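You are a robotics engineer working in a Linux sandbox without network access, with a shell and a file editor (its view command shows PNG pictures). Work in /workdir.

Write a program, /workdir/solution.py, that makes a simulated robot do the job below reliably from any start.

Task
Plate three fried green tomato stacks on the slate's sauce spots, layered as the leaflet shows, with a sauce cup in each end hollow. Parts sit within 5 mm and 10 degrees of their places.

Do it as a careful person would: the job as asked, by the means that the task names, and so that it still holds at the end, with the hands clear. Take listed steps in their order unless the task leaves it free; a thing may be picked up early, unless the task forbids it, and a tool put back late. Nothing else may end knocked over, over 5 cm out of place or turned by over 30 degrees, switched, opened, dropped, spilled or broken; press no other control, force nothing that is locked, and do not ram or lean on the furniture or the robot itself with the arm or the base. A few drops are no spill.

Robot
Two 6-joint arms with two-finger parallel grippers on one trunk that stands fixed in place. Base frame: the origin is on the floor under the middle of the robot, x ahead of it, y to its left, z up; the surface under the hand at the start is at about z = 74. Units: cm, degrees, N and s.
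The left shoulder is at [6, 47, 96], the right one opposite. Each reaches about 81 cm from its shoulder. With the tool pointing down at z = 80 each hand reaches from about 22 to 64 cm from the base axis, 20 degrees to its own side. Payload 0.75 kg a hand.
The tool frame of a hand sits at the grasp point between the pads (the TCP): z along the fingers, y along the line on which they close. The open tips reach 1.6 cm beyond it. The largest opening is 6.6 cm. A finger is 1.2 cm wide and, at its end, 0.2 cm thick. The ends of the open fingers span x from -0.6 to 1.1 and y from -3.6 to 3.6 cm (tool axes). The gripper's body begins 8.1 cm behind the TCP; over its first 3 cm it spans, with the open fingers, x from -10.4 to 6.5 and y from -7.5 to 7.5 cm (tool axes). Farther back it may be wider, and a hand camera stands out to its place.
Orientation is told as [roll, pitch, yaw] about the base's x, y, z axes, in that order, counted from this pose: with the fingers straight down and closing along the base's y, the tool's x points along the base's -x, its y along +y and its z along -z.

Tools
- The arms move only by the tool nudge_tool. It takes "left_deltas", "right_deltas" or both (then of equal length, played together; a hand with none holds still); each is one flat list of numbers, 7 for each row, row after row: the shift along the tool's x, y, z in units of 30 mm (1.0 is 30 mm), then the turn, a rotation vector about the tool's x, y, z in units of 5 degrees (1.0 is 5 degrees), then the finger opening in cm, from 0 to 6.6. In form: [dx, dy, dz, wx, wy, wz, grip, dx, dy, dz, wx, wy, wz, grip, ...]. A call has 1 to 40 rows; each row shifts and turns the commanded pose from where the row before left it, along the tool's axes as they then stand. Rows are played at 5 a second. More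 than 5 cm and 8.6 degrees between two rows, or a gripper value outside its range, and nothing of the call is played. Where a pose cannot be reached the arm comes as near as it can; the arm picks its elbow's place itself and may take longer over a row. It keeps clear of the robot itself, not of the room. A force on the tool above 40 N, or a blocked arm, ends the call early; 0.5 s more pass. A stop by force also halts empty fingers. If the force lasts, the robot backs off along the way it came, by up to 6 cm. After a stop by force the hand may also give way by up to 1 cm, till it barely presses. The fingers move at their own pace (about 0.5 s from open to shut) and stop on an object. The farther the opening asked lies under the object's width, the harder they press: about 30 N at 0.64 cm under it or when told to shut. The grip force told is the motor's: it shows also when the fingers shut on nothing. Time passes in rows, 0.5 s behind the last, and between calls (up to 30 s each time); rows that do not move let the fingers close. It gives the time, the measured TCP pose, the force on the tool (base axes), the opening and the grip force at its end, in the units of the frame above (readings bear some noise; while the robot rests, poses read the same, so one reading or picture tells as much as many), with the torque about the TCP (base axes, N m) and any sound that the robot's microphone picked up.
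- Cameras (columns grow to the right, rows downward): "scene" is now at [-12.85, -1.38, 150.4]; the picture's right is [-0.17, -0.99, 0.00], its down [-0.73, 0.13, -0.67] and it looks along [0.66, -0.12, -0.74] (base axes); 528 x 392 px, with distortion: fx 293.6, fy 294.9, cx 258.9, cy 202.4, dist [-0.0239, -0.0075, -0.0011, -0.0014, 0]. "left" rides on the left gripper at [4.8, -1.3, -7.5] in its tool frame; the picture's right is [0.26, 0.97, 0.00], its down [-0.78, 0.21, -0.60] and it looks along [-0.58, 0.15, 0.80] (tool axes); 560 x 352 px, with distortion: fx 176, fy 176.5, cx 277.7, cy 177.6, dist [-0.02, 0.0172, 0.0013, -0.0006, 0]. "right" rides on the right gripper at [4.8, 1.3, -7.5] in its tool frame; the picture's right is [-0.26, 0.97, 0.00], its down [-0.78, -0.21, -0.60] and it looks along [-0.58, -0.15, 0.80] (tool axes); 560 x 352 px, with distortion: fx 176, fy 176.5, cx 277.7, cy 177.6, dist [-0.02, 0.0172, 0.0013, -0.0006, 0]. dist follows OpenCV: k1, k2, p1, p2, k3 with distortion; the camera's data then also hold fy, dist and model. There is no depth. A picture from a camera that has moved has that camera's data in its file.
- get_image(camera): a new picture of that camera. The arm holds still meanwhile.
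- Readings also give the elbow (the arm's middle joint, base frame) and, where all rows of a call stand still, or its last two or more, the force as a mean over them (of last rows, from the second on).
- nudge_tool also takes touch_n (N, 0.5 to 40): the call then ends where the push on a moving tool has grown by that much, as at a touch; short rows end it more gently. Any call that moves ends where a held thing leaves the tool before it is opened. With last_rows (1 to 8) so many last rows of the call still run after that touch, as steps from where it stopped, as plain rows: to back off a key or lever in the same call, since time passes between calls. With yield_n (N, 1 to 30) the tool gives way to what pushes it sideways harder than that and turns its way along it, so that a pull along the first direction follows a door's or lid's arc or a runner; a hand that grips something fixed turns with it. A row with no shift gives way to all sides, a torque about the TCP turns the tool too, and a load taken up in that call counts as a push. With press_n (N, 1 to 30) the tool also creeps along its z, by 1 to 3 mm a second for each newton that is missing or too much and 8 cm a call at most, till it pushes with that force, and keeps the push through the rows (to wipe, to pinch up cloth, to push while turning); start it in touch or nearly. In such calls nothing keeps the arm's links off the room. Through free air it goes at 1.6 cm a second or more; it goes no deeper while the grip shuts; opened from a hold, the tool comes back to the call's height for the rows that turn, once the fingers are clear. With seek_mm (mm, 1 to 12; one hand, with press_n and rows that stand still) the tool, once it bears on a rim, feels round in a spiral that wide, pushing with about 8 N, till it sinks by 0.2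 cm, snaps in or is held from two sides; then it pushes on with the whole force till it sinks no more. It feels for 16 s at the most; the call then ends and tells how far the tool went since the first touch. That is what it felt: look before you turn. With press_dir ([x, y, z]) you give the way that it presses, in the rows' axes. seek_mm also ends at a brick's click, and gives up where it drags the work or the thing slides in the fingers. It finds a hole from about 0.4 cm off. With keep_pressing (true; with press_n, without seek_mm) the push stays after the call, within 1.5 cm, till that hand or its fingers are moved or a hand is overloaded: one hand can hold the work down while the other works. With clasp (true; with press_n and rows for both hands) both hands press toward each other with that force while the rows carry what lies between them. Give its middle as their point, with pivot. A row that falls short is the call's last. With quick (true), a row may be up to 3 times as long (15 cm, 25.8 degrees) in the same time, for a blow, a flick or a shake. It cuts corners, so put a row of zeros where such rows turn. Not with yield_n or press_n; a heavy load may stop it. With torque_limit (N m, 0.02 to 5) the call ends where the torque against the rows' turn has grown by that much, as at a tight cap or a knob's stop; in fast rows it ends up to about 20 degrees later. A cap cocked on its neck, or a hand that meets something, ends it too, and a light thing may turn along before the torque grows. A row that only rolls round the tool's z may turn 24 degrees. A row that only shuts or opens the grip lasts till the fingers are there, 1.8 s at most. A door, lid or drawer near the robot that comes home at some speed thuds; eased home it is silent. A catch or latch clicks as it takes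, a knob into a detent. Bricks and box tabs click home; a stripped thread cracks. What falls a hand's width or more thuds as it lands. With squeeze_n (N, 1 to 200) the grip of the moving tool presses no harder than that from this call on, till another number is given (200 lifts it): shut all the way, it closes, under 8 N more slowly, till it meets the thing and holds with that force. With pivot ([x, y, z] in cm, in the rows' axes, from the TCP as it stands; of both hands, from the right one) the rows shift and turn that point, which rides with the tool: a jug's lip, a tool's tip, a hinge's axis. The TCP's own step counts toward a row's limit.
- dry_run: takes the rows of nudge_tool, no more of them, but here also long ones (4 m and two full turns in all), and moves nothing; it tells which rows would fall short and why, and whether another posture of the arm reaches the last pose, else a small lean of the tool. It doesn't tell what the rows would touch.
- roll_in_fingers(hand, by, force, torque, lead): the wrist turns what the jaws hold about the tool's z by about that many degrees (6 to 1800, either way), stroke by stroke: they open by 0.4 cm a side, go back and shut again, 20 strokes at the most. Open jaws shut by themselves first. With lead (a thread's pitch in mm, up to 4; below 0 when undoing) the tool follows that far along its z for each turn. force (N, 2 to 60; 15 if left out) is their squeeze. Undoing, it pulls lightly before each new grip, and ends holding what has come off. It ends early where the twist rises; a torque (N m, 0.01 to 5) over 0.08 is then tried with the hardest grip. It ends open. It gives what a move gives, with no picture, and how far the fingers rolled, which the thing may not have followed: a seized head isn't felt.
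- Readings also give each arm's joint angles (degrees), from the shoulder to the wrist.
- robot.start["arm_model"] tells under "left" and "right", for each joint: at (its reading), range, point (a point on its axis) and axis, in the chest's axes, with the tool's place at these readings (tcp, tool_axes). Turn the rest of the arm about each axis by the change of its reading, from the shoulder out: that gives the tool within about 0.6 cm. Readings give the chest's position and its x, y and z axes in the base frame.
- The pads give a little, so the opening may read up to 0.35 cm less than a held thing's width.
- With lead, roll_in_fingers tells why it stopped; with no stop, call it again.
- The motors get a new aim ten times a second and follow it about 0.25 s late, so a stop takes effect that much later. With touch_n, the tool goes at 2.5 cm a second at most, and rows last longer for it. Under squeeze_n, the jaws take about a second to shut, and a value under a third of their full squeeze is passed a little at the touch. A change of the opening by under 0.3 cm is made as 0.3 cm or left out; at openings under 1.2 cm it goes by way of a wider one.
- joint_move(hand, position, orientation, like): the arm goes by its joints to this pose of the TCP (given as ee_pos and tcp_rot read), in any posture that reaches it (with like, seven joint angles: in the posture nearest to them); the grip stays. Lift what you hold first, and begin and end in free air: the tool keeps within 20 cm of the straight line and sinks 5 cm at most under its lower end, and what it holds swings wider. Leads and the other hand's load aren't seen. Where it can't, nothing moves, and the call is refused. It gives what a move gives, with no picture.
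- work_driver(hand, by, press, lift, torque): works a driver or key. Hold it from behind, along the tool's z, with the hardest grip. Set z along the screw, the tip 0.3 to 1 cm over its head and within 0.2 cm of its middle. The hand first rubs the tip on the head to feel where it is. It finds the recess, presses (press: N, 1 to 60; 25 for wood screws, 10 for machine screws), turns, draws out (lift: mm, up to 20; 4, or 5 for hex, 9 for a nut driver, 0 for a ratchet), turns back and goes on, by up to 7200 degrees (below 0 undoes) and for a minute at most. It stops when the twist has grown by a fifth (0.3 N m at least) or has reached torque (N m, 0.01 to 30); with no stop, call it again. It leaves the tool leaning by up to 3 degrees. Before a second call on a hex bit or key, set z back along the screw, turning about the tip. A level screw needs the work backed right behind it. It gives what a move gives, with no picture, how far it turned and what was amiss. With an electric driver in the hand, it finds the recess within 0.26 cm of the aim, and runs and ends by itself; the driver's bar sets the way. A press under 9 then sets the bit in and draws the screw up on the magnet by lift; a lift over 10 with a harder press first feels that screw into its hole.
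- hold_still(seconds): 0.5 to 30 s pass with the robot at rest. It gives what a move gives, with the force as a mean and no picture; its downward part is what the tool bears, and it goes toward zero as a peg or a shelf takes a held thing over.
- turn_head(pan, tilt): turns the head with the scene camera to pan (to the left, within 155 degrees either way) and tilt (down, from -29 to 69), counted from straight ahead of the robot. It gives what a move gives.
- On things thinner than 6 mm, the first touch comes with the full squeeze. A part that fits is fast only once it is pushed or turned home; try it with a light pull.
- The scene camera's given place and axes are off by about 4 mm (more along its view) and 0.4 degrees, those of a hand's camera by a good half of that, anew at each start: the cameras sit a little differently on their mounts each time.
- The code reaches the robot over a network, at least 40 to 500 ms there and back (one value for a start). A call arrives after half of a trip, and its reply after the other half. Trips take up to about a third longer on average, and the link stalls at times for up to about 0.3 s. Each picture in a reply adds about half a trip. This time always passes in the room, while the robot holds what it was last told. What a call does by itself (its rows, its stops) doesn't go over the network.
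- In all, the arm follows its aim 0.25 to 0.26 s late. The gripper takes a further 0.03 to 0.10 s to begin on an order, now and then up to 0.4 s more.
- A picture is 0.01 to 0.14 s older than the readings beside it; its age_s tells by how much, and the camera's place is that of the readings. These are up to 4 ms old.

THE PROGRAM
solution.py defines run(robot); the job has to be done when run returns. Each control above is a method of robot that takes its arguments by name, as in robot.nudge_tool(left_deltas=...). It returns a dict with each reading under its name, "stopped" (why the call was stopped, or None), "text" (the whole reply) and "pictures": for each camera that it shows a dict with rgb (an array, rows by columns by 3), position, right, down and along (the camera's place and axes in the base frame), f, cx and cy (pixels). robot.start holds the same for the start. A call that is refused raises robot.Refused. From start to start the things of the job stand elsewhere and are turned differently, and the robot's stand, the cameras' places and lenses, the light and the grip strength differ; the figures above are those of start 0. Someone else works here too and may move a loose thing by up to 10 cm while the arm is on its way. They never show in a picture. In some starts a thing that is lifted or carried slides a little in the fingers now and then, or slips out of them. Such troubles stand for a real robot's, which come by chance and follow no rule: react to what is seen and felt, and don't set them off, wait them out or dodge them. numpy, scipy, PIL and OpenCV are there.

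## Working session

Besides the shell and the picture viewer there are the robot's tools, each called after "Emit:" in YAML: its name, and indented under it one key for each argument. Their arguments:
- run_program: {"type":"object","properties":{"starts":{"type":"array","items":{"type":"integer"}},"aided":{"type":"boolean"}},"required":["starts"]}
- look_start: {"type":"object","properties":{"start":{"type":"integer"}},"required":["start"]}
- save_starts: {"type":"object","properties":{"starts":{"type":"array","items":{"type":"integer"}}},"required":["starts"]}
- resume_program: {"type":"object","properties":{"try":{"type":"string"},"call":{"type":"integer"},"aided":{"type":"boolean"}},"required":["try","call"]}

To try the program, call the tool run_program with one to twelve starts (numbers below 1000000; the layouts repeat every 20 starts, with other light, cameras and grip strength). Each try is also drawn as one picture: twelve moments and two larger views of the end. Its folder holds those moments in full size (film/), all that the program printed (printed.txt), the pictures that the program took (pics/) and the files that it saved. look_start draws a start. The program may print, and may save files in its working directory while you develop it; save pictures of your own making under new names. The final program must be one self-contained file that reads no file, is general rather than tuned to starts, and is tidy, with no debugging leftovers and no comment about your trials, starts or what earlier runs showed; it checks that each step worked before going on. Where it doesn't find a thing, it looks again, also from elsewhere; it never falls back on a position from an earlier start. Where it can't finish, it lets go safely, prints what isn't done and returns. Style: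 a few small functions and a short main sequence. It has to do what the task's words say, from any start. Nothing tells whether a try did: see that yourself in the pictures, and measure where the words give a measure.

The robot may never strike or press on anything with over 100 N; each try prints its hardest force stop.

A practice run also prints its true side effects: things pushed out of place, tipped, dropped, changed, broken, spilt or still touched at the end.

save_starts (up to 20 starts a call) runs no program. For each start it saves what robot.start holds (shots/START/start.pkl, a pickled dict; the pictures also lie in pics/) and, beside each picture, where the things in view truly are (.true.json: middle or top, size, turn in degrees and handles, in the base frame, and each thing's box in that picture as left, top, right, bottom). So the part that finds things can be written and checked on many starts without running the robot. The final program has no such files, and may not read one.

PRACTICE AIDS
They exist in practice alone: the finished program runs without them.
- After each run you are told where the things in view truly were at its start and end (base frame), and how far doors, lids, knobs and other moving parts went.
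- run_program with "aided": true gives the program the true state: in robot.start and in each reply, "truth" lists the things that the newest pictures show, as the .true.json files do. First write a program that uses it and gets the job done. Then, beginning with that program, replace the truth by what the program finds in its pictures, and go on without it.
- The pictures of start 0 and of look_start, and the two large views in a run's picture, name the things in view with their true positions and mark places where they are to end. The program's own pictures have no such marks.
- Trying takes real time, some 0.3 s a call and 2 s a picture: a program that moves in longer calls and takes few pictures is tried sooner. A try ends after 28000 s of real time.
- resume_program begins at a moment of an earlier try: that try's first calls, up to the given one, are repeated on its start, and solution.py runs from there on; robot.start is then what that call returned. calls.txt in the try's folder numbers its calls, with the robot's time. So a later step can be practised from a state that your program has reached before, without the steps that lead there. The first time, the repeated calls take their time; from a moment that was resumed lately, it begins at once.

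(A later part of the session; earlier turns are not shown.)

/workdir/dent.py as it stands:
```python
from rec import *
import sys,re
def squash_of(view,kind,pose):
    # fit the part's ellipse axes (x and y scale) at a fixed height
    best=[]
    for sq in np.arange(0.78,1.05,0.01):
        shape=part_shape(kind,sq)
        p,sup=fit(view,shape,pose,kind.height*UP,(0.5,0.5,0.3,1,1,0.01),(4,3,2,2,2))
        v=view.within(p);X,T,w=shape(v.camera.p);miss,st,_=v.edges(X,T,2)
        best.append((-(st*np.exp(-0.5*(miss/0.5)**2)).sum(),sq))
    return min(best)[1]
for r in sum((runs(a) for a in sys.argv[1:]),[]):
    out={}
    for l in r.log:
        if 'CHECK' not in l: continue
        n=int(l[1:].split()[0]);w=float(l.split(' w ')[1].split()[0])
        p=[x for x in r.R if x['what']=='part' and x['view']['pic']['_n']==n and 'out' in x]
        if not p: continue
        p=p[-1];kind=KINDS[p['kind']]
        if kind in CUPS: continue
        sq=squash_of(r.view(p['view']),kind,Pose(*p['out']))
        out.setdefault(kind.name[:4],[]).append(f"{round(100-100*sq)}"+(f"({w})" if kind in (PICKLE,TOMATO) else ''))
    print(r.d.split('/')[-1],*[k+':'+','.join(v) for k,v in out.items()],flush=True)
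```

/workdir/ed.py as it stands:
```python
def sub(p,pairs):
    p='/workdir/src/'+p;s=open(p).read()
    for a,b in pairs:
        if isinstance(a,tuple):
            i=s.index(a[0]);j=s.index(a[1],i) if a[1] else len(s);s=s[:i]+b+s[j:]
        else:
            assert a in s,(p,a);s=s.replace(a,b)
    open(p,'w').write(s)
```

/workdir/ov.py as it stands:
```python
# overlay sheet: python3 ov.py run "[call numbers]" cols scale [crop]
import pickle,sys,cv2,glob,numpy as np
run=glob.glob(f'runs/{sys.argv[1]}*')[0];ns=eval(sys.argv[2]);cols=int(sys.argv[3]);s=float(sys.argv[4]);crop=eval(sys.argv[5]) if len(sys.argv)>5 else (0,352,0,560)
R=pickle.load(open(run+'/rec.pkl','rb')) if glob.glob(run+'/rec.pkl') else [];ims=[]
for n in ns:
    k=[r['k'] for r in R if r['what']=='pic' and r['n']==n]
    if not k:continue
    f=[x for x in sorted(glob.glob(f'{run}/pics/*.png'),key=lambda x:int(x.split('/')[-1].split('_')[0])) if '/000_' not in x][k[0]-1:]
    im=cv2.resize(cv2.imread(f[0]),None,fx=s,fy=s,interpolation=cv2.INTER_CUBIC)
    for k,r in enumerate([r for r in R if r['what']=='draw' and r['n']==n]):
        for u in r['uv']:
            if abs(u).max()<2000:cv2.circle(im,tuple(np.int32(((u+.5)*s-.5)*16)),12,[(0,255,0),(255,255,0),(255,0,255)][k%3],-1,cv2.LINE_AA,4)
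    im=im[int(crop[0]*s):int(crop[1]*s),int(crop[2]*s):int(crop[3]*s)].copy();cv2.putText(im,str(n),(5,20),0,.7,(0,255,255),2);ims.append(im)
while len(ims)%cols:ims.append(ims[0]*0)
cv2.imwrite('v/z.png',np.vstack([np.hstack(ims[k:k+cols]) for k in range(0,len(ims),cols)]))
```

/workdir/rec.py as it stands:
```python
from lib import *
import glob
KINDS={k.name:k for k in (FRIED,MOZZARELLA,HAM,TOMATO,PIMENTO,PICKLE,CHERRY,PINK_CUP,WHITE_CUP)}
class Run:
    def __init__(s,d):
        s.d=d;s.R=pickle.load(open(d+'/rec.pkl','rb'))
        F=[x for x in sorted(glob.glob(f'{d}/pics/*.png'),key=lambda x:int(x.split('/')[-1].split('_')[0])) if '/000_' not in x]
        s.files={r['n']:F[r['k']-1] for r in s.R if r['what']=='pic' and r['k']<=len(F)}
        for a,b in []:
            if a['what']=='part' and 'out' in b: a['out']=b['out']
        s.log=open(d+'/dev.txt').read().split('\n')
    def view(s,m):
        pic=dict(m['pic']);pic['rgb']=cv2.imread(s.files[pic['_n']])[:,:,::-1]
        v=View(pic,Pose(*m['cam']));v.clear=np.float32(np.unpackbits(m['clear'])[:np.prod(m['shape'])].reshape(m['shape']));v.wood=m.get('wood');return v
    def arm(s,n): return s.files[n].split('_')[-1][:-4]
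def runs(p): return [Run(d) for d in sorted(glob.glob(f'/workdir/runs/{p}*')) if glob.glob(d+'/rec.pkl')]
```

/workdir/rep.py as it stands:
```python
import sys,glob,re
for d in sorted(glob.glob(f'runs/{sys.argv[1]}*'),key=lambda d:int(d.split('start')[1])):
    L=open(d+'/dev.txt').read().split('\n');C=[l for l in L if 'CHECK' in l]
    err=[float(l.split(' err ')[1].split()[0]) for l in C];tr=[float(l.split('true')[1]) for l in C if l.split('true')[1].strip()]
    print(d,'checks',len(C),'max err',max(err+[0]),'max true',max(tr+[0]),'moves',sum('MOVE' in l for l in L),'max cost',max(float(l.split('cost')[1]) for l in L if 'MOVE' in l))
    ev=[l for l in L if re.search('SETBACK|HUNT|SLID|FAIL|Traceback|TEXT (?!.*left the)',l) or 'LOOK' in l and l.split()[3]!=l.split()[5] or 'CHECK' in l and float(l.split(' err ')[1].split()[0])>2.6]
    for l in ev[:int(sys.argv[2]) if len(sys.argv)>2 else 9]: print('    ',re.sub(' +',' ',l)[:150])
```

```bash
cd /workdir; python3 rep.py 032; python3 dent.py 032; for s in 53 49 90 45; do echo $s; grep -A22 "MOVE pickle" runs/032_start$s/dev.txt | grep -E "MOVE|grip|load|CHECK" | cut -c1-130 | sed 's/  */ /g' | grep -v "load.*axis.*xx" | awk '!/load/ || ++c%3==1' | head -24; done
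```

```text
runs/032_start45 checks 17 max err 1.5 max true 0 moves 24 max cost 4.8
     [57 134] SETBACK the fried tomato is not where it was expected
     [57 134] part FAIL fried tomato [48.36 39.55 74.37] sup [0.26 0.16 0.28 0.3 0.11] 
     [99 222] load SLID [-1.3 -0.6 -5.6] axis [1.4 0.2] w 5.36
     [181 397] load SLID [-0.1 -0.2 -5.7] axis [ 2. -0.1] w 4.69
     [183 400] load SLID [-0.2 -0.2 -5.5] axis [ 2. -0.1] w 4.69
     [187 407] load SLID [-0.2 -0.2 -5.5] axis [ 1.9 -0.1] w 4.69
runs/032_start49 checks 17 max err 2.4 max true 0 moves 21 max cost 4.3
     [169 321] load SLID [-3.3 0. -1.5] axis [-2.3 0.2] w 4.58
runs/032_start53 checks 17 max err 1.9 max true 0 moves 21 max cost 7.5
runs/032_start90 checks 17 max err 1.8 max true 0 moves 22 max cost 5.2
     [347 649] load SLID [-3.2 0.1 -2.3] axis [1. 0.] w 2.81
     [349 654] load SLID [-3.3 0.1 -2.2] axis [1.4 0.1] w 2.81
     [351 656] load SLID [-3. 0.1 -2.5] axis [0.6 0. ] w 2.81
     [353 658] load SLID [-3. 0.1 -2.4] axis [0.3 0. ] w 2.81
     [426 789] SETBACK the left arm was stopped: stopped in row 9 (left hand): the held thing left the tool; the commanded pose is now the measured one
     [435 815] HUNT white sauce cup [46.11 31.28 77.58] -> (array([46.85, 36.59, 74.26]), 0)
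032_start45 frie:1,2,-3,-1,0,1 mozz:-1,-2 ham:0 red :0(4.74),1(4.67) pime:0 pick:0(2.94),-1(2.94) cher:3
032_start49 frie:-2,3,-2,-1,-1,0 mozz:1,-2 ham:1 red :1(4.68),1(4.92) pime:1 pick:1(2.6),-1(2.94) cher:-3
032_start53 frie:1,1,0,1,1,3 mozz:0,-2 ham:1 red :1(5.04),0(4.7) pime:0 pick:1(2.93),8(2.42) cher:4
032_start90 frie:0,-3,0,0,-1,0 mozz:0,-2 ham:0 red :1(4.69),1(4.59) pime:0 pick:0(2.81),-1(2.94) cher:-2
53
[341 606] MOVE pickle right [ 35.59 -24.79 74.37] -> None [31.6 0. 74. ] lean 0 yaws 10 55 cost 3.0
[348 622] grip 0 -> 2.93 moved [-1.2 0.1 -0. ]
[350 624] load [ 1. -0.3 -0.7] axis [ 1.3 -0.1] w 2.93
[353 632] grip 4.5 -> 4.54 moved [-0. 0.1 0. ]
[358 642] MOVE pickle left [31.51 -0. 74. ] -> 1 [45.37 18.81 80.48] lean 0 yaws -55 -35 cost 0.0
[364 655] grip 0 -> 2.93 moved [-0. -0.7 0.5]
[370 664] load [-1.2 0.1 -1.3] axis [ 0.8 -0. ] w 2.93
[373 668] grip 4.5 -> 4.54 moved [0. 0.5 0.1]
[375 670] CHECK pickle 1 l lean 2 w 2.93 held [-0. 0.3 1.2] end [-0. 0.3 0.4] err 0.3 true 
[379 678] MOVE cherry tomato half right [ 52.02 -41.59 74. ] -> 2 [45.42 9.31 80.46] lean 30 yaws -45 55 cost 7.5
[402 720] MOVE pickle right [ 37.84 -42. 74. ] -> 3 [45.48 -0.19 80.48] lean 14 yaws -70 50 cost 1.3
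[408 732] grip 0 -> 2.76 moved [0.5 0.3 0. ]
[412 741] load [ 0.3 -0.3 -0.1] axis [ 0.9 -0.2] w 2.42
[419 750] grip 4.5 -> 4.51 moved [ 0.5 -0.2 -0.1]
[421 752] CHECK pickle 3 r lean 15 w 2.42 held [-0.1 0.6 1.8] end [ 1.2 0.7 -1.5] err 1.4 true 
[425 760] MOVE white sauce cup left [33.58 48.34 74.37] -> None [32. 0. 74.] lean 0 yaws 35 -60 cost 3.2
49
[316 589] MOVE pickle right [ 39.55 -47.02 74. ] -> None [30. 0. 74.] lean 0 yaws -10 65 cost 3.0
[323 604] grip 0 -> 2.94 moved [ 0.2 -0. -0. ]
[325 605] load [-0.2 -0.3 -0.8] axis [ 0.4 -0.1] w 2.94
[328 616] grip 4.5 -> 4.54 moved [0.1 0.1 0.2]
[333 627] MOVE pickle left [29.9 0.3 74. ] -> 1 [44.92 14.55 80.48] lean 0 yaws -65 -40 cost 0.0
[339 641] grip 0 -> 2.64 moved [ 0.1 -0.3 0.4]
[345 650] load [-0. 0.1 -1.2] axis [0.6 0.1] w 2.6
[349 656] grip 4.5 -> 4.5 moved [0.5 0.2 0. ]
[351 657] CHECK pickle 1 l lean 2 w 2.6 held [-0.1 -0. 1.1] end [ 0.3 -0.1 -0. ] err 0.3 true 
[355 666] MOVE cherry tomato half right [ 33.97 -45.68 74. ] -> 2 [45.66 5.08 80.46] lean 25 yaws -85 55 cost 3.6
[377 708] MOVE pickle right [ 31.69 -29.09 74.37] -> 3 [46.4 -4.4 80.48] lean 8 yaws -40 45 cost 0.8
[383 720] grip 0 -> 2.94 moved [ 0.4 -0.3 0.1]
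[387 728] load [-0.3 -0.3 -1.2] axis [ 0.4 -0. ] w 2.94
[393 736] grip 4.5 -> 4.54 moved [0.3 0.1 0.2]
[395 738] CHECK pickle 3 r lean 8 w 2.94 held [-0.8 0.2 0.5] end [-0.6 0.6 0.3] err 0.8 true 
[399 746] MOVE white sauce cup left [30.75 43.75 74.37] -> None [31.2 4. 74. ] lean 10 yaws 35 -80 cost 3.4
90
[323 596] MOVE pickle right [ 49.49 -47.02 74. ] -> None [36.4 0. 74. ] lean 0 yaws 0 85 cost 3.1
[329 609] grip 0 -> 2.61 moved [-0.2 0. 0.1]
[331 611] load [ 0.2 -0.2 -0.7] axis [ 0.7 -0. ] w 2.74
[334 622] grip 4.5 -> 4.46 moved [-0.5 -1.4 -0.9]
[339 633] MOVE pickle left [36.23 0.1 74. ] -> 1 [49.48 15.51 80.48] lean 0 yaws -85 -35 cost 0.0
[345 647] grip 0 -> 2.81 moved [ 0.5 -1.5 2.8]
[351 656] load SLID [-3. 0.1 -2.5] axis [0.6 0. ] w 2.81
[354 660] grip 4.5 -> 4.52 moved [ 0.2 0.1 -0.2]
[356 662] CHECK pickle 1 l lean 1 w 2.81 held [ 0.3 -0.2 1.9] end [ 0.4 -0.5 0.4] err 0.6 true 
[360 670] MOVE cherry tomato half right [ 58.61 -44.28 74. ] -> 2 [48.95 6.02 80.46] lean 30 yaws 45 50 cost 5.2
[395 732] MOVE pickle right [ 40.69 -29.19 74.37] -> 3 [48.42 -3.46 80.48] lean 14 yaws -30 45 cost 0.9
[401 744] grip 0 -> 2.94 moved [ 0.4 -0.2 0.3]
[405 751] load [-0.2 -0.3 -1. ] axis [0.4 0. ] w 2.94
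[411 759] grip 4.5 -> 4.55 moved [-0.1 0. -0.4]
[413 761] CHECK pickle 3 r lean 15 w 2.94 held [0. 0.1 1.2] end [-0.1 0.2 0.1] err 0.2 true 
[417 770] MOVE white sauce cup left [40.32 45.02 74.37] -> None [36. 0.4 74. ] lean 0 yaws -45 -55 cost 3.0
45
[379 812] MOVE pickle right [ 52.4 -52.65 74. ] -> None [32.4 0. 74. ] lean 0 yaws 0 60 cost 3.2
[386 830] grip 0 -> 2.94 moved [0.8 0.5 0. ]
[388 832] load [-0.4 -0.4 -0.7] axis [0.6 0. ] w 2.94
[391 845] grip 4.5 -> 4.55 moved [0.1 0.1 0.2]
[396 856] MOVE pickle left [32.51 0.1 74. ] -> 1 [50.77 9.81 80.48] lean 8 yaws -60 -40 cost 0.2
[404 876] grip 0 -> 2.94 moved [ 0.3 -0.7 0.4]
[410 886] load [-0.7 0.2 -1.5] axis [0.3 0.1] w 2.94
[414 893] grip 4.5 -> 4.53 moved [-0.5 -0.4 -0.4]
[416 895] CHECK pickle 1 l lean 9 w 2.94 held [-0.1 1.4 1.3] end [-0. 1.2 0.3] err 1.2 true 
[444 956] MOVE pickle right [ 36.09 -33.99 74.37] -> 3 [49.93 -9.18 80.48] lean 8 yaws -45 40 cost 0.7
[450 970] grip 0 -> 2.94 moved [ 0. -0. 0.1]
[454 978] load [ 0.4 -0.3 -1.3] axis [ 0.5 -0.1] w 2.94
[463 993] grip 4.5 -> 4.55 moved [-0.2 -0.3 -1.6]
[465 996] CHECK pickle 3 r lean 9 w 2.94 held [-0.9 -0.6 0.7] end [-0.8 -0.4 0.2] err 0.9 true 
[469 1005] MOVE white sauce cup left [34.94 39.55 74.37] -> None [33.6 0. 74. ] lean 0 yaws -45 -60 cost 3.1
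```

```bash
cd /workdir && grep -n -E "^\[(40[2-9]|41[0-9]|42[01]) " runs/032_start53/dev.txt | cut -c1-170; sed -n '404,422p' runs/032_start53/calls.txt | cut -c1-200; ls runs/032_start53 runs/030_start53; for r in 021 022 023 024 025 026 027 028 029 030; do echo == $r; head -c 1500 runs/${r}_start53/printed.txt; done
```

```text
346:[402 720] LOOK 3 of 3 slate [45.42  9.31 74.  ]
347:[402 720] MOVE pickle right [ 37.84 -42.    74.  ] -> 3 [45.48 -0.19 80.48] lean 14 yaws -70 50 cost 1.3
348:[404 724]    part pickle [ 38.42 -41.94  73.95] d_mm [ 5.8  0.5 -0.5] tilt [-0.1 -0.4] sup 0.95 
349:[406 727]    part pickle [ 38.39 -41.94  73.85] d_mm [-0.3  0.1 -1. ] tilt [-0.2 -0.5] sup 0.98 
350:[408 732]    grip 0 -> 2.76 moved [0.5 0.3 0. ]
351:[410 734]    part pickle [ 38.34 -41.94  75.95] d_mm [-0.  -0.9 -0.6] tilt [ 0.2 -1. ] sup 0.94 
352:[410 734]    load  [ 0.4 -0.2 -0.2] axis [ 0.8 -0.2] w 2.4
353:[412 741]    part pickle [45.54 -0.25 82.57] d_mm [ 0.7  0.2 -0.5] tilt [1.1 0.9] sup 0.91 
354:[412 741]    load  [ 0.3 -0.3 -0.1] axis [ 0.9 -0.2] w 2.42
355:[412 741]    slate d_mm [-1.2 -0.2  0.4 -0.   0.2 -0. ] errors [-0.   0.  -0.4  1.6 -1.  -4.6 -0.6 -0.9 -0.1] sup 0.99
356:[414 743]    part pickle [45.45 -0.44 80.51] d_mm [ 0.7  0.2 -0.6] tilt [0.2 0.3] sup 0.94 
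357:[414 743]    load  [ 0.3 -0.3 -0.2] axis [ 0.9 -0.2] w 2.42
358:[414 743]    slate d_mm [ 0.2  0.2  0.1 -0.1  0.  -0. ] errors [-0.   0.1 -0.4  1.5 -0.8 -4.6 -0.6 -0.8 -0.2] sup 0.98
359:[416 746]    trim [-0.4 -2.5 -3.7] -> [-0.7 -0.5 -1.6] calls 2
360:[417 748]    trim [-0.7 -0.5  1.9] -> [-0.5  0.   1. ] calls 1
361:[418 748]    part pickle [45.43 -0.12 80.65] d_mm [ 0.6  0.2 -0.4] tilt [-0.2 -0.4] sup 0.93 
362:[418 748]    load  [ 0.3 -0.3 -0.2] axis [ 0.6 -0.2] w 2.42
363:[418 748]    slate d_mm [ 0.2 -0.3 -0.2  0.  -0.   0. ] errors [-0.   0.1 -0.4  1.6 -0.9 -4.7 -0.6 -0.9 -0.2] sup 0.99
364:[419 750]    grip 4.5 -> 4.51 moved [ 0.5 -0.2 -0.1]
365:[421 752]    slate d_mm [-0.4  0.3  0.1 -0.1  0.   0. ] errors [ 0.   0.1 -0.4  1.5 -0.8 -4.6 -0.6 -0.8 -0.1] sup 0.97
366:[421 752]    part pickle [45.49 -0.06 80.33] d_mm [ 0.1  1.4 -1.5] tilt [0.5 0. ] sup 0.83 
367:[421 752] CHECK pickle 3 r lean 15 w 2.42 held [-0.1  0.6  1.8] end [ 1.2  0.7 -1.5] err 1.4 true 
404 724.4 s get_image
405 726.7 s nudge_tool
406 726.8 s get_image
407 729.0 s nudge_tool
408 731.6 s nudge_tool
409 734.1 s nudge_tool
410 734.3 s get_image
411 740.6 s nudge_tool
412 740.7 s get_image
413 742.8 s nudge_tool
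414 742.9 s get_image
415 744.8 s nudge_tool
416 746.4 s nudge_tool
417 748.2 s nudge_tool
418 748.3 s get_image
419 749.8 s nudge_tool
420 751.6 s nudge_tool
421 751.8 s get_image
422 754.1 s nudge_tool
runs/030_start53:
calls.txt
film
film.png
pics
printed.txt
solution.py

runs/032_start53:
calls.txt
dev.txt
film
film.png
pics
printed.txt
rec.pkl
solution.py
== 021
(4.37,0.1)
sq 1 t 1.6 (2.71,0.8) (2.64,3.2) (2.64,3.1) (4.44,0.1)
sq 1 t 1.7 (2.52,8.5) (2.52,4.2) (2.52,3.9) (4.51,0.0)
sq 1 t 1.7 (2.54,8.2) (2.42,2.4) (2.47,2.9) (4.46,0.0)
sq 1.5 t 1.7 (2.47,9.7) (2.47,3.2) (2.47,3.0) (4.46,0.1)
sq 1.5 t 1.6 (2.4,8.2) (2.3,4.3) (2.33,4.0) (4.51,0.1)
sq 1.5 t 1.7 (2.64,1.5) (2.28,3.0) (2.3,3.5) (4.51,0.0)
sq 2 t 1.7 (2.21,10.2) (2.23,4.4) (2.23,4.9) (4.54,0.0)
sq 2 t 1.6 (2.21,11.4) (2.18,4.4) (2.18,4.3) (4.49,0.2)
sq 2 t 1.7 (2.14,1.1) (2.18,4.2) (2.18,4.8) (4.49,0.0)
time_s: 848.9
left_ee_pos: [31.44, 56.43, 98.75]
left_tcp_rot: [-1.1, -1.7, 0.2]
left_contact_force: [-0.6, 0.4, -0.3]
left_mean force: [0.05, 0.24, -0.04]
left_wrist_torque: [-0.01, -0.01, -0.01]
left_width: 6.58
left_finger_force: 0.1
left_joint angles: [-21.5, -15.4, 0.0, 120.5, 1.7, 73.8, -21.8]
left_elbow: [3.9, 46.18, 126.51]
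right_ee_pos: [38.85, -41.69, 76.25]
right_tcp_rot: [0.7, -15.4, -73.9]
right_contact_force: [0.7, 0.8, 0.2]
right_mean force: [0.18, -0.13, -0.12]
right_wrist_torque: [-0.05, 0.06, -0.03]
right_width: 2.14
right_finger_force: 1.1
right_joint angles: [18.3, 23.3, 0.0, 125.6, -28.0, 34.3, 115.8]
right_elbow: [22.5, -41.5, 121.19]
right joints allow a turn about the tool's z of: [60.0, -290.0]
chest position: [-0.01, 0.01, 95.99]
chest axes: [[1.0, 0.0, 0.0], [0.0, 1.0, 0.0], [0.0, 0.0, 1.0]]
head pan, tilt: [0.0, 49.9]
== 022
(4.37,0.1)
ask 3.1 (3.07,0.4) (3.07,0.2) (4.46,0.1)
ask 3.0 (3.0,0.6) (3.0,0.8) (4.49,0.0)
ask 2.95 (2.86,2.0) (2.86,1.5) (4.46,0.0)
ask 2.9 (2.81,1.7) (2.81,2.2) (4.51,0.1)
ask 2.9 (2.88,0.2) (2.9,0.5) (4.51,0.0)
ask 2.85 (2.83,0.9) (2.83,0.7) (4.54,0.0)
ask 2.85 (2.83,0.1) (2.83,0.9) (4.54,0.1)
ask 2.8 (2.81,0.0) (2.81,0.3) (4.51,0.0)
ask 2.8 (2.83,1.1) (2.83,0.2) (4.51,0.0)
ask 2.75 (2.74,0.7) (2.74,0.5) (4.54,0.1)
ask 2.75 (2.76,0.1) (2.78,0.5) (4.49,0.0)
ask 2.7 (2.69,0.4) (2.69,0.6) (4.49,0.1)
ask 2.7 (2.83,0.1) (2.83,0.0) (4.51,0.0)
ask 2.9 (2.93,0.0) (2.93,0.0) (4.51,0.0)
ask 3.0 (3.02,0.1) (3.02,0.1) (4.51,0.1)
== 023
6.58 0.1 4.37 0.1
== 024
ask 3.0 (2.9,1.0) (2.9,1.6) (3.91,0.0)
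ask 2.9 (2.88,1.5) (2.88,1.7) (3.86,0.0)
ask 2.8 (2.93,0.1) (2.83,0.1) (3.94,0.0)
ask 2.7 (2.21,15.0) (2.66,0.4) (3.86,0.1)
ask 2.6 (2.59,0.1) (2.62,0.1) (3.91,0.1)
ask 2.5 (2.47,1.2) (2.47,1.4) (3.86,0.0)
== 025
ask 3.0 1.7 (2.98,0.7) (2.98,0.3) (3.89,0.1)
ask 2.9 2.1 (2.88,0.0) (2.88,0.8) (3.89,0.1)
ask 2.9 1.6 (2.88,0.6) (2.88,0.0) (3.89,0.1)
ask 2.8 2.3 (2.76,0.2) (2.76,0.4) (3.86,0.0)
ask 2.8 1.7 (2.78,0.9) (2.78,0.2) (3.89,0.1)
ask 2.8 1.9 (2.81,0.2) (2.78,0.3) (3.89,0.2)
ask 2.7 2.2 (2.57,1.1) (2.54,1.8) (3.84,0.1)
ask 2.7 2.2 (2.66,0.6) (2.66,0.6) (3.86,0.0)
ask 2.7 1.9 (2.69,0.9) (2.69,1.4) (3.89,0.0)
ask 2.6 2.0 (2.52,2.0) (2.52,2.2) (3.91,0.0)
ask 2.6 2.2 (2.52,1.2) (2.52,2.0) (3.91,0.2)
ask 2.5 2.1 (2.28,5.4) (2.47,0.2) (3.86,0.1)
ask 2.4 1.7 (2.28,2.3) (2.26,1.7) (3.86,0.0)
ask 2.3 2.1 (2.23,2.1) (2.23,2.0) (3.94,0.1)
== 026
ask 3.0 1.5 (3.07,0.4) (2.98,0.9); ask 3.0 1.7 (2.88,0.4) (2.88,0.6); ask 3.0 1.5 (2.93,1.0) (2.9,0.8); ask 2.9 1.7 (2.88,0.1) (2.9,0.6); ask 2.9 1.5 (2.9,0.6) (2.9,0.6); ask 2.9 1.4 (2.93,0.5) (2.93,0.3); ask 2.9 1.5 (2.93,0.3) (2.93,0.5); ask 2.9 1.4 (2.93,0.2) (2.93,0.7); ask 2.8 1.7 (2.69,1.1) (2.69,0.9); ask 2.8 1.7 (2.76,5.0) (2.83,1.0); ask 2.8 1.6 (2.78,2.0) (2.76,0.8); ask 2.8 1.5 (2.88,0.4) (2.78,0.6); ask 2.8 1.7 (2.78,5.2) (2.83,0.2); ask 2.7 1.5 (2.78,1.3) (2.76,0.8); ask 2.7 2.2 (2.71,0.7) (2.74,1.1); ask 2.7 1.9 (2.57,2.4) (2.69,0.7); ask 2.7 1.8 (2.64,1.4) (2.62,1.0); ask 2.5 1.8 (2.66,0.7) (2.64,0.7); ask 2.5 1.7 (2.59,1.8) (2.59,1.4); ask 2.5 1.6 (2.64,1.9) (2.62,0.5); == 027
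[]
6.6 2.5 3.1:2.95,6.5 -773.6:None,None -773.6:None,None -773.6:None,None -773.6:None,None -773.6:None,None -773.6:None,None -773.6:None,None -773.6:None,None -773.6:None,None -773.6:None,None -773.6:None,None W 0.978
6.6 1 3.7:2.9,0.1 -781.8:None,None -781.8:None,None -781.8:None,None -781.8:None,None -781.8:None,None -781.8:None,None -781.8:None,None -781.8:None,None -781.8:None,None -781.8:None,None -781.8:None,None W 0.964
4.5 2.5 2.0:2.88,10.8 -790.2:None,None -790.2:None,None -790.2:None,None -790.2:None,None -790.2:None,None -790.2:None,None -790.2:None,None -790.2:None,None -790.2:None,None -790.2:None,None -790.2:None,None W 0.944
4.5 1 1.9:3.0,0.3 -797.0:None,None -797.0:None,None -797.0:None,None -797.0:None,None -797.0:None,None -797.0:None,None -797.0:None,None -797.0:None,None -797.0:None,None -797.0:None,None -797.0:None,None W 0.917
3.5 2.5 1.3:2.71,6.9 -803.6:None,None -803.6:None,None -803.6:None,None -803.6:None,None -803.6:None,None -803.6:None,None -803.6:None,None -803.6:None,None -803.6:None,None -803.6:None,None -803.6:None,None W 0.865
3.5 1 1.9:2.28,0.3 -809.8:None,None -809.8:None,None -809.8:None,None -809.8:None,None -809.8:None,None -809.8:None,None -809.8:None,None -809.8:None,None -809.8:None,None -809.8:None,None -809.8:None,None W 0.877
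6.6 5 4.0:2.35,2.7 -816.7:None,None -816.7:None,None -816.7:None,None -816.7:None,None -816.7:None,None -816.7:None,None -816.7:None,None -816.7:None,None -816.7:None,None -816.7:None,None -816.7:None,None W == 028
== 029
== 030
C -0.4(3.07,0.3)(2.66,3.4) -3.7(2.93,1.8)(2.88,1.4) -0.8(3.02,0.9)(2.69,2.4) -4.4(2.95,0.9)(2.95,0.8) 5.0(3.05,0.0)(2.69,1.0) -3.2(2.9,0.3)(2.52,2.9)
B 3.3(2.98,0.9) -2.3(2.59,3.0) -1.4(2.93,1.1) 3.1(3.07,0.7) -7.2(2.81,1.1) -2.6(2.5,3.3)
D -6.5(3.1,0.6)(2.69,3.1) 0.1(3.41,0.0)(2.88,0.9) 4.0(3.36,0.1)(2.9,1.1) -1.6(3.1,0.3)(2.59,3.1) 2.6(3.31,0.1)(2.76,0.7) 3.3(3.29,0.1)(2.4,3.9)
E 4.0(2.95,1.0) 2.0(3.0,0.3) -0.2(2.93,0.8) 2.0(2.93,1.1) 4.2(2.83,4.7) -1.1(2.9,0.0)
1.0182112846890372
```

```bash
cd /workdir && python3 ov.py 032_start53 "[404,406,410,412,414,416,418,421]" 4 1.8 "(60,260,190,380)"; cat e4.py exp_base.py | head -90
```

```text
from ed import sub
sub('c_table.py',[('def colour_shares(rgb, wood):','def colour_shares(rgb, wood, leeway):'),(".clip(max=1.7)",".clip(max=leeway)"),("colour_shares(view.rgb, wood)","colour_shares(view.rgb, wood, 1.7)")])
sub('f_work.py',[("colour_shares(sample(view.rgb, pixels), view.wood)","colour_shares(sample(view.rgb, pixels), view.wood, 0.8)"),
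(("def sight_part","def sight_lying"),'''def unrest(kind, pose, ground):
    """How far a part would sink into the least height of the ground, or float over its greatest."""
    foot = pose.apply(kind.foot * circle(12))
    foot = foot[np.argsort(foot[:, 2])]
    least, greatest = (heights[cell_of(foot)] - foot[:, 2] for heights in ground)
    return max(least.max() - 0.3, 0) + max(-greatest[:6].max() - 0.6, -greatest[6:].max() - 0.6, 0)


def sight_part(view, kind, guess, spread, squash=1.0, ground=None):
    """A part's pose as a hand camera sees it, within three distances and two tilts of a guess.

    With maps of the ground, only poses that rest on it count.
    """
    shape, top, step = part_shape(kind, squash), kind.height * UP, 0.15 if spread[0] < 4 else 0.3
    across, least_match = lattice((*spread[:2], 0), step), 0.6 * (spread[0] > 1)
    across = across[colour_match(view, kind, guess, across) >= least_match / 3]
    rays = top + across - view.within(guess).camera.p
    shifts = (across + lattice(spread[2:3], step)[:, None] * rays / abs(rays[:, 2:])).reshape(-1, 3)
    if ground:
        bases = guess.apply(shifts)
        least, greatest = (heights[cell_of(bases)] - bases[:, 2] for heights in ground)
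        shifts = shifts[(least < 0.6) & (greatest > -2)]
    starts, options = [], []
    for tilt in np.radians(lattice((*spread[3:], 0), 15)) if len(shifts) else ():
        found = search(view, shape, turned(guess, top, tilt), shifts @ turn(tilt), 10 * step, 4)
        starts += [(score - 0.1 * norm(tilt), [*turn(tilt) @ shift, *tilt]) for score, shift in found]
    for start in [start for _, start in sorted(starts)[::-1][:12]] + [np.zeros(6)] * (not ground):
        pose, support = fit(view, shape, guess, top, (*spread, 0.01), (4, 3, 2, 2, 2), start)
        support -= 0.1 + 0.3 * unrest(kind, pose, ground) if ground else 0
        if support > 0.55 and colour_match(view, kind, pose, ORIGIN[None])[0] >= least_match:
            options.append((support - 0.08 * norm(guess.inverse().apply(pose.p) / spread[:3]) - 0.003 * tilt_of(pose), pose))
    if not options:
        raise Setback(f"the {kind.name} is not where it was expected")
    return max(options, key=itemgetter(0))[1]


'''),
(("    ground = ndimage.minimum_filter(table.heights(table.loose)","    guess = upright(np.r_"),'''    least = ndimage.minimum_filter(table.heights(table.loose), 5) + 99 * (table.relief > TABLE + 2)
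    ground, near = (least, ndimage.maximum_filter(table.heights(), 5)), least[(distance_from([point]) < 8) & (least < TABLE + 9)]
    low, high, tilt = near.min() - 0.5, near.max() + 1.8, 1 if kind is CHERRY else 45
''')])
LOG=[]
class Arm:
    def __init__(s,robot,name):
        s.robot=robot;s.name=name;s.r=robot.start
        s.p=np.array(s.r[name+'_ee_pos']);s.R=rot([0,0,0]);s.g=6.6
    def pose(s): return np.array(s.r[s.name+'_ee_pos']),rot(s.r[s.name+'_tcp_rot'])
    def go(s,p,R,g=None,step=3.0,tag='',hold=0,**kw):
        p=np.array(p,float)
        if np.ndim(R)==1:R=rot(R)
        if g is not None:s.g=g
        rv=Rot.from_matrix(s.R.T@R).as_rotvec()
        n=int(max(1,np.ceil(np.linalg.norm(p-s.p)/step),np.ceil(np.degrees(np.linalg.norm(rv))/8)))
        rows=[];Rc=s.R
        for i in range(n):
            rows+=list(Rc.T@(p-s.p)/n/3)+list(np.degrees(rv)/n/5)+[s.g]
            Rc=Rc@Rot.from_rotvec(rv/n).as_matrix()
        rows+=[0,0,0,0,0,0,s.g]*hold
        s.r=s.robot.nudge_tool(**{s.name+'_deltas':[float(v) for v in rows]},**kw)
        s.p=p;s.R=R
        LOG.append(dict(kind='move',tag=tag,arm=s.name,p=p,R=R,r=s.r))
        if s.r['stopped']:print('STOP',s.r['stopped'])
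        return s.r
    def joint(s,p,rpy,tag=''):
        s.r=s.robot.joint_move(hand=s.name,position=[float(v) for v in p],orientation=[float(v) for v in rpy])
        s.p=np.array(p,float);s.R=rot(rpy)
        LOG.append(dict(kind='move',tag=tag,arm=s.name,p=s.p,R=s.R,r=s.r))
    def look(s,cam=None,tag=''):
        r=s.robot.get_image(camera=cam or s.name)
        LOG.append(dict(kind='pic',tag=tag,arm=s.name,p=s.p,R=s.R,r=r,last=s.r))
        return r
def save(): pickle.dump(LOG,open('log.pkl','wb'))
```

View /workdir/v/z.png

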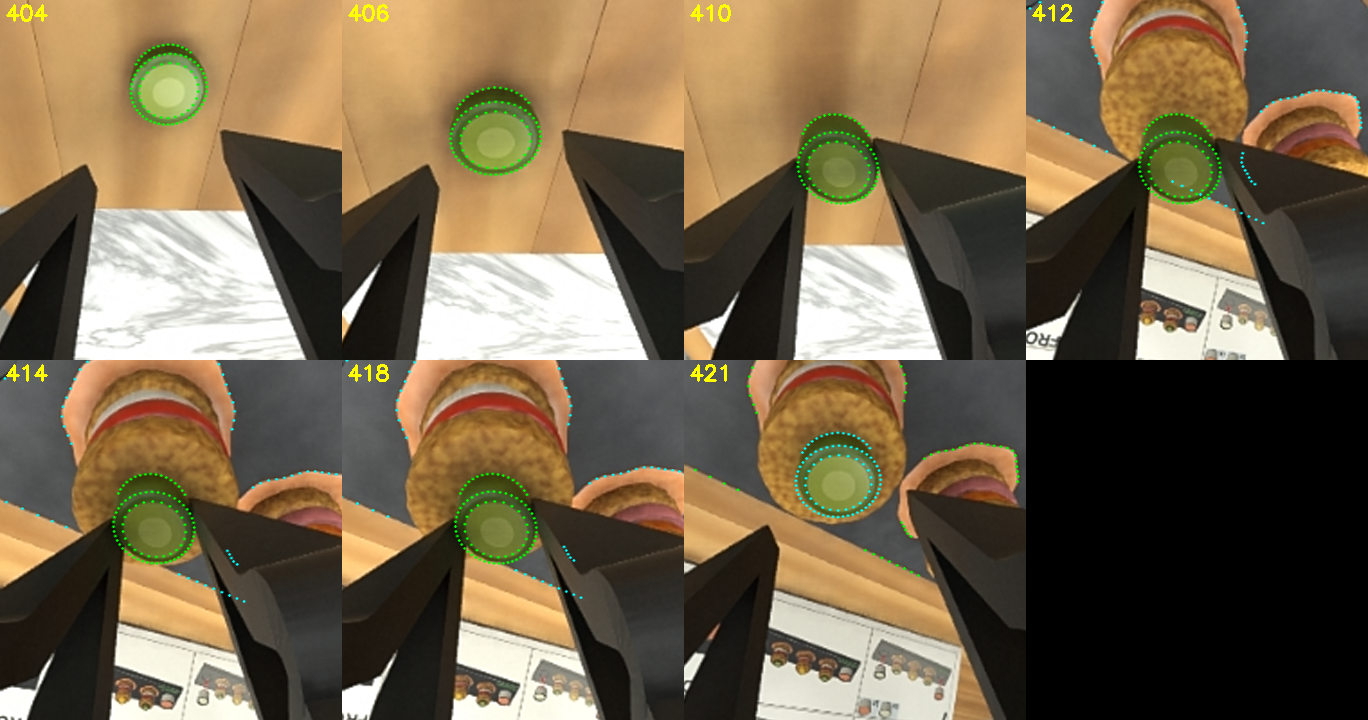

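```bash
cd /workdir && for r in 021 022 024 025 026 027 030; do echo "=== $r"; awk '/^def run\(robot\)/{n++} {a[NR]=$0; if($0 ~ /^def run\(robot\)/) last=NR} END{for(i=last-12;i<=NR;i++) if(i>=last) print a[i]}' runs/${r}_start53/solution.py | cut -c1-220 | head -40; done; tail -c 1500 runs/027_start53/printed.txt
```

```text
=== 021
def run(robot):
    def g(w, n=2, **k):
        r = robot.nudge_tool(right_deltas=[0,0,0,0,0,0,w]*n, **k); return r
    def s(r): return f"({r['right_width']},{r['right_finger_force']})"
    print(s(robot.start))
    for sq in (1, 1, 1, 1.5, 1.5, 1.5, 2, 2, 2):
        a = g(0, squeeze_n=sq); b = robot.hold_still(seconds=1); c = robot.hold_still(seconds=3); d = g(4.5)
        print('sq', sq, 't', round(b['time_s']-a['time_s'],1), s(a), s(b), s(c), s(d))
    print(a['text'])
=== 022
def run(robot):
    def g(w, n=2, **k):
        r = robot.nudge_tool(right_deltas=[0,0,0,0,0,0,w]*n, **k); return r
    def s(r): return f"({r['right_width']},{r['right_finger_force']})"
    print(s(robot.start))
    g(4.5, squeeze_n=200)
    for w in (3.1, 3.0, 2.95, 2.9, 2.9, 2.85, 2.85, 2.8, 2.8, 2.75, 2.75, 2.7, 2.7, 2.9, 3.0):
        a = g(w); b = robot.hold_still(seconds=1); d = g(4.5)
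        print('ask', w, s(a), s(b), s(d))
=== 024
def run(robot):
    def g(w, n=2, **k):
        r = robot.nudge_tool(right_deltas=[0,0,0,0,0,0,w]*n, **k); return r
    def s(r): return f"({r['right_width']},{r['right_finger_force']})"
    robot.get_image(camera='right')
    g(4.5, squeeze_n=7.5)
    for w in (3.0, 2.9, 2.8, 2.7, 2.6, 2.5):
        a = g(w); b = robot.hold_still(seconds=1); robot.get_image(camera='right'); d = g(3.9); robot.get_image(camera='right')
        print('ask', w, s(a), s(b), s(d))
=== 025
def run(robot):
    def g(ws, **k):
        return robot.nudge_tool(right_deltas=sum(([0,0,0,0,0,0,w] for w in ws), []), **k)
    def s(r): return f"({r['right_width']},{r['right_finger_force']})"
    robot.get_image(camera='right')
    t = g([4.5], squeeze_n=200)['time_s']
    for w in (3.0, 2.9, 2.9, 2.8, 2.8, 2.8, 2.7, 2.7, 2.7, 2.6, 2.6, 2.5, 2.4, 2.3):
        a = g([w + 0.64, w + 0.32, w]); b = robot.hold_still(seconds=1); d = g([3.9]); robot.get_image(camera='right')
        print('ask', w, round(a['time_s'] - t, 1), s(a), s(b), s(d)); t = d['time_s']
=== 026
def run(robot):
    def g(ws, **k):
        return robot.nudge_tool(right_deltas=sum(([0,0,0,0,0,0,w] for w in ws), []), **k)
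    def s(r): return f"({r['right_width']},{r['right_finger_force']})"
    robot.get_image(camera='right')
    t = g([4.5], squeeze_n=1)['time_s']
    for w in [3.0]*3 + [2.9]*5 + [2.8]*5 + [2.7]*4 + [2.5]*3:
        a = g([w]); b = robot.hold_still(seconds=1); d = g([3.9]); robot.get_image(camera='right')
        print('ask', w, round(a['time_s'] - t, 1), s(a), s(b), end='; '); t = d['time_s']
=== 027
def run(robot):
    def g(ws, dz=0, **k):
        return robot.nudge_tool(right_deltas=sum(([0,0,dz,0,0,0,w] for w in ws), []), **k)
    def width():
        im = cv2.resize(np.asarray(robot.get_image(camera='right')['pictures']['right']['rgb'])[105:195,225:325],None,fx=8,fy=8,interpolation=cv2.INTER_CUBIC).astype(float)
        m=(im[...,1]>1.04*im[...,0])&(im[...,1]>1.25*im[...,2]);m=cv2.morphologyEx(np.uint8(m),cv2.MORPH_OPEN,np.ones((15,15)))
        n,lab,st,_=cv2.connectedComponentsWithStats(m);return st[1+st[1:,4].argmax(),2]
    w0 = width()
    print([k for k in robot.get_image(camera='left') if 'right' in k or 'time' in k])
    for k, (o, sq) in enumerate([(6.6, 2.5), (6.6, 1), (4.5, 2.5), (4.5, 1), (3.5, 2.5), (3.5, 1), (6.6, 5)]):
        t = g([o, o])['time_s']
        a = g([0], 0.002 * (-1) ** k, squeeze_n=sq); S = [a]
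        for _ in range(11): S.append(robot.get_image(camera='left'))
        g([4.0])
        print(o, sq, ' '.join(f"{r.get('time_s', 0) - t:.1f}:{r.get('right_width')},{r.get('right_finger_force')}" for r in S), 'W', round(width() / w0, 3))
=== 030
def run(robot):
    def g(ws, dz=0, **k):
        return robot.nudge_tool(right_deltas=sum(([0,0,dz,0,0,0,w] for w in ws), []), **k)
    def aspect():
        im = cv2.resize(np.asarray(robot.get_image(camera='right')['pictures']['right']['rgb'])[95:205,225:325],None,fx=8,fy=8,interpolation=cv2.INTER_CUBIC).astype(float)
        m=(im[...,1]>1.04*im[...,0])&(im[...,1]>1.25*im[...,2])&(im[...,1]>125);m=cv2.morphologyEx(np.uint8(m),cv2.MORPH_OPEN,np.ones((25,25)))
        c=max(cv2.findContours(m,cv2.RETR_EXTERNAL,cv2.CHAIN_APPROX_NONE)[0],key=cv2.contourArea);M=cv2.moments(cv2.convexHull(c))
        return np.sqrt(M['mu20']/M['mu02'])
    def s(r): return f"({r['right_width']},{r['right_finger_force']})"
    a0 = aspect(); W = 1; out = {}
    for k in range(24):
        how = 'CBDE'[k % 4]; w = 3.1 * W; t = ''
        if how == 'B': g([w + 1.4]); r = g([0, 0], squeeze_n=1)
        if how == 'C': g([w + 1.4]); t = s(g([w - 0.1], squeeze_n=1)); r = g([0, 0], squeeze_n=1)
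        if how == 'D': g([w + 1.4]); t = s(g([w + 0.1], squeeze_n=1)); r = g([0, 0], squeeze_n=1)
        if how == 'E': g([w + 1.4]); r = g([w - 0.3] * 2, squeeze_n=1)
        b = robot.hold_still(seconds=1); g([w + 0.9]); n = aspect() / a0
        out.setdefault(how, []).append(f"{100 * (W - n):.1f}{t}{s(b)}"); W = n
    for k, v in out.items(): print(k, *v)
    print(W)
 2.5 3.1:2.95,6.5 -773.6:None,None -773.6:None,None -773.6:None,None -773.6:None,None -773.6:None,None -773.6:None,None -773.6:None,None -773.6:None,None -773.6:None,None -773.6:None,None -773.6:None,None W 0.978
6.6 1 3.7:2.9,0.1 -781.8:None,None -781.8:None,None -781.8:None,None -781.8:None,None -781.8:None,None -781.8:None,None -781.8:None,None -781.8:None,None -781.8:None,None -781.8:None,None -781.8:None,None W 0.964
4.5 2.5 2.0:2.88,10.8 -790.2:None,None -790.2:None,None -790.2:None,None -790.2:None,None -790.2:None,None -790.2:None,None -790.2:None,None -790.2:None,None -790.2:None,None -790.2:None,None -790.2:None,None W 0.944
4.5 1 1.9:3.0,0.3 -797.0:None,None -797.0:None,None -797.0:None,None -797.0:None,None -797.0:None,None -797.0:None,None -797.0:None,None -797.0:None,None -797.0:None,None -797.0:None,None -797.0:None,None W 0.917
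3.5 2.5 1.3:2.71,6.9 -803.6:None,None -803.6:None,None -803.6:None,None -803.6:None,None -803.6:None,None -803.6:None,None -803.6:None,None -803.6:None,None -803.6:None,None -803.6:None,None -803.6:None,None W 0.865
3.5 1 1.9:2.28,0.3 -809.8:None,None -809.8:None,None -809.8:None,None -809.8:None,None -809.8:None,None -809.8:None,None -809.8:None,None -809.8:None,None -809.8:None,None -809.8:None,None -809.8:None,None W 0.877
6.6 5 4.0:2.35,2.7 -816.7:None,None -816.7:None,None -816.7:None,None -816.7:None,None -816.7:None,None -816.7:None,None -816.7:None,None -816.7:None,None -816.7:None,None -816.7:None,None -816.7:None,None W 0.881
```

```bash
cd /workdir && cat pk.py; ls runs/025_start53/pics | head -5; ls runs/026_start53/pics | wc -l; python3 - <<'E'
import cv2,glob,numpy as np
rows=[]
for r in ('024','025','026','030'):
    F=sorted([f for f in glob.glob(f'/workdir/runs/{r}_start53/pics/*right.png') if '/000_' not in f],key=lambda x:int(x.split('/')[-1].split('_')[0]))
    if r=='024':F=F[::2]
    idx=np.linspace(0,len(F)-1,7).round().astype(int);ims=[]
    for i in idx:
        im=cv2.resize(cv2.imread(F[i])[100:200,225:325],None,fx=2,fy=2,interpolation=cv2.INTER_CUBIC);cv2.putText(im,f'{r}:{i}',(3,15),0,.5,(0,255,255),1);ims.append(im)
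    rows.append(np.hstack(ims))
cv2.imwrite('/workdir/v/z.png',np.vstack(rows))
E
```

```text
import cv2,glob,numpy as np,sys
F=[f for f in sorted(glob.glob(f'/workdir/runs/{sys.argv[1]}*/pics/*right.png'))][-int(sys.argv[2]):]
out=[]
for f in F:
    im=cv2.resize(cv2.imread(f)[85:205,225:325],None,fx=8,fy=8,interpolation=cv2.INTER_CUBIC).astype(float)
    m=(im[...,1]>1.02*im[...,2])&(im[...,1]>1.35*im[...,0]);m=cv2.morphologyEx(np.uint8(m),cv2.MORPH_OPEN,np.ones((25,25)))
    c=max(cv2.findContours(m,cv2.RETR_EXTERNAL,cv2.CHAIN_APPROX_NONE)[0],key=cv2.contourArea);M=cv2.moments(cv2.convexHull(c))
    out.append([np.sqrt(M['mu20']/M['m00']),np.sqrt(M['mu02']/M['m00']),M['m01']/M['m00']/8])
o=np.array(out);np.set_printoptions(linewidth=200,suppress=True)
print('w',np.round(100*o[:,0]/o[0,0],1));print('h',np.round(100*o[:,1]/o[0,1],1));print('row',np.round(o[:,2]))
502_right.json
502_right.png
507_right.json
507_right.png
511_right.json
42
```

View /workdir/v/z.png

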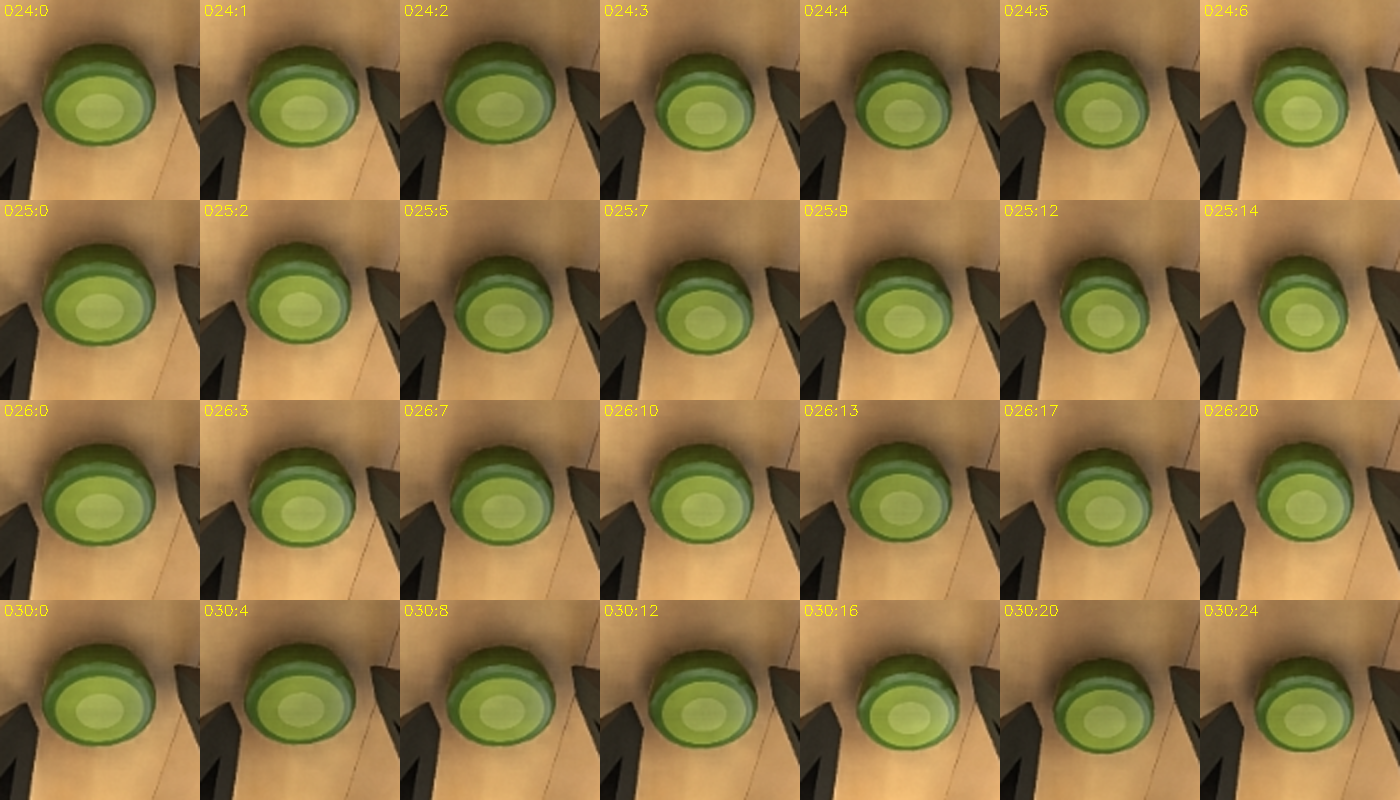

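```bash
cd /workdir && for a in "024 13" "025 15" "026 21" "030 25"; do echo $a; python3 pk.py $a; done; grep -i -o '"name": "pickle[^}]*}' shots/53/pics/*scene.true.json | head -3; cat shots/53/pics/*scene.true.json | head -c 900
```

```text
024 13
w [100.   99.1  97.7  97.7  98.5  94.1  87.   89.1  84.8  85.9  83.5  82.1  83.9]
h [100.   98.6  99.   97.8 101.6  94.7  96.1  94.5  97.1  95.2  95.1  93.6  97.8]
row [64. 64. 65. 65. 63. 68. 68. 66. 67. 68. 67. 67. 66.]
025 15
w [100.   99.8  92.   91.2  87.7  86.6  86.3  85.7  86.7  86.5  85.2  85.5  77.7  77.9  78.2]
h [100.  101.4  98.6  98.7  96.5  95.5  95.   94.5  94.2  94.8  93.2  93.3  94.1  93.7  93.8]
row [64. 62. 64. 65. 67. 69. 70. 70. 70. 70. 71. 70. 69. 69. 69.]
026 21
w [100.   93.2  91.8  92.2  91.5  90.8  91.1  90.6  91.2  89.7  90.9  90.3  90.9  90.9  90.6  90.1  85.9  84.6  85.6  85.   84.9]
h [100.   97.7  96.8  97.6  97.8  98.1  96.2  97.7  96.4  96.9  98.1  97.8  99.7  99.1  97.1  98.1  96.   95.1  96.3  95.   97.9]
row [64. 66. 67. 66. 64. 65. 65. 65. 65. 65. 64. 64. 63. 63. 64. 63. 64. 66. 64. 65. 63.]
030 25
w [100.   99.1  98.1  97.3  97.3  96.6  92.8  94.6  95.4  94.4  93.3  93.6  93.9  93.5  93.6  90.8  87.9  88.2  88.2  88.7  88.   88.2  86.7  85.9  86.4]
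h [100.  101.7  99.9 100.4  99.4  98.7  97.3  96.   96.1  97.1  96.7  97.7  95.9  96.   96.7  95.2  96.   92.9  93.2  92.6  94.   95.   92.   93.   94.1]
row [64. 62. 64. 62. 64. 65. 67. 66. 65. 65. 66. 66. 67. 66. 66. 68. 68. 69. 70. 69. 70. 68. 71. 69. 69.]
"name": "pickle chip", "centre": [38.2, -41.6, 74.5], "size": [3.2, 3.2, 1.0], "yaw": -123.0, "tilt": 0, "foot_top_z": [74.0, 75.0], "box": [395, 201, 405, 211]}
"name": "pickle chip", "centre": [36.0, -24.5, 74.9], "size": [3.2, 3.2, 1.0], "yaw": -152.0, "tilt": 0, "foot_top_z": [74.4, 75.4], "box": [348, 200, 358, 208]}
{"time_s": 0.0, "things": [{"name": "slate platter", "centre": [46.1, 9.5, 74.8], "size": [44.0, 13.6, 1.6], "yaw": -90.0, "tilt": 0, "foot_top_z": [74.0, 75.6], "box": [206, 150, 322, 193]}, {"name": "fried green tomato", "centre": [54.5, 47.8, 75.1], "size": [5.6, 5.6, 1.4], "yaw": -93.0, "tilt": 0, "foot_top_z": [74.4, 75.8], "box": [173, 137, 187, 149]}, {"name": "mozzarella round", "centre": [54.0, -18.3, 74.9], "size": [5.0, 5.0, 1.1], "yaw": -43.0, "tilt": 0, "foot_top_z": [74.4, 75.5], "box": [330, 159, 343, 169]}, {"name": "red tomato slice", "centre": [45.0, -24.5, 74.9], "size": [5.4, 5.4, 1.1], "yaw": 4.0, "tilt": 0, "foot_top_z": [74.4, 75.5], "box": [345, 177, 360, 190]}, {"name": "fried green tomato", "centre": [54.1, 38.8, 75.1], "size": [5.6, 5.6, 1.4], "yaw": 48.0, "tilt": 0, "foot_top_z": [74.4, 75.8], "box": [193, 141, 207, 152]}, {"name": "pickle chip", "centre": [38
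```

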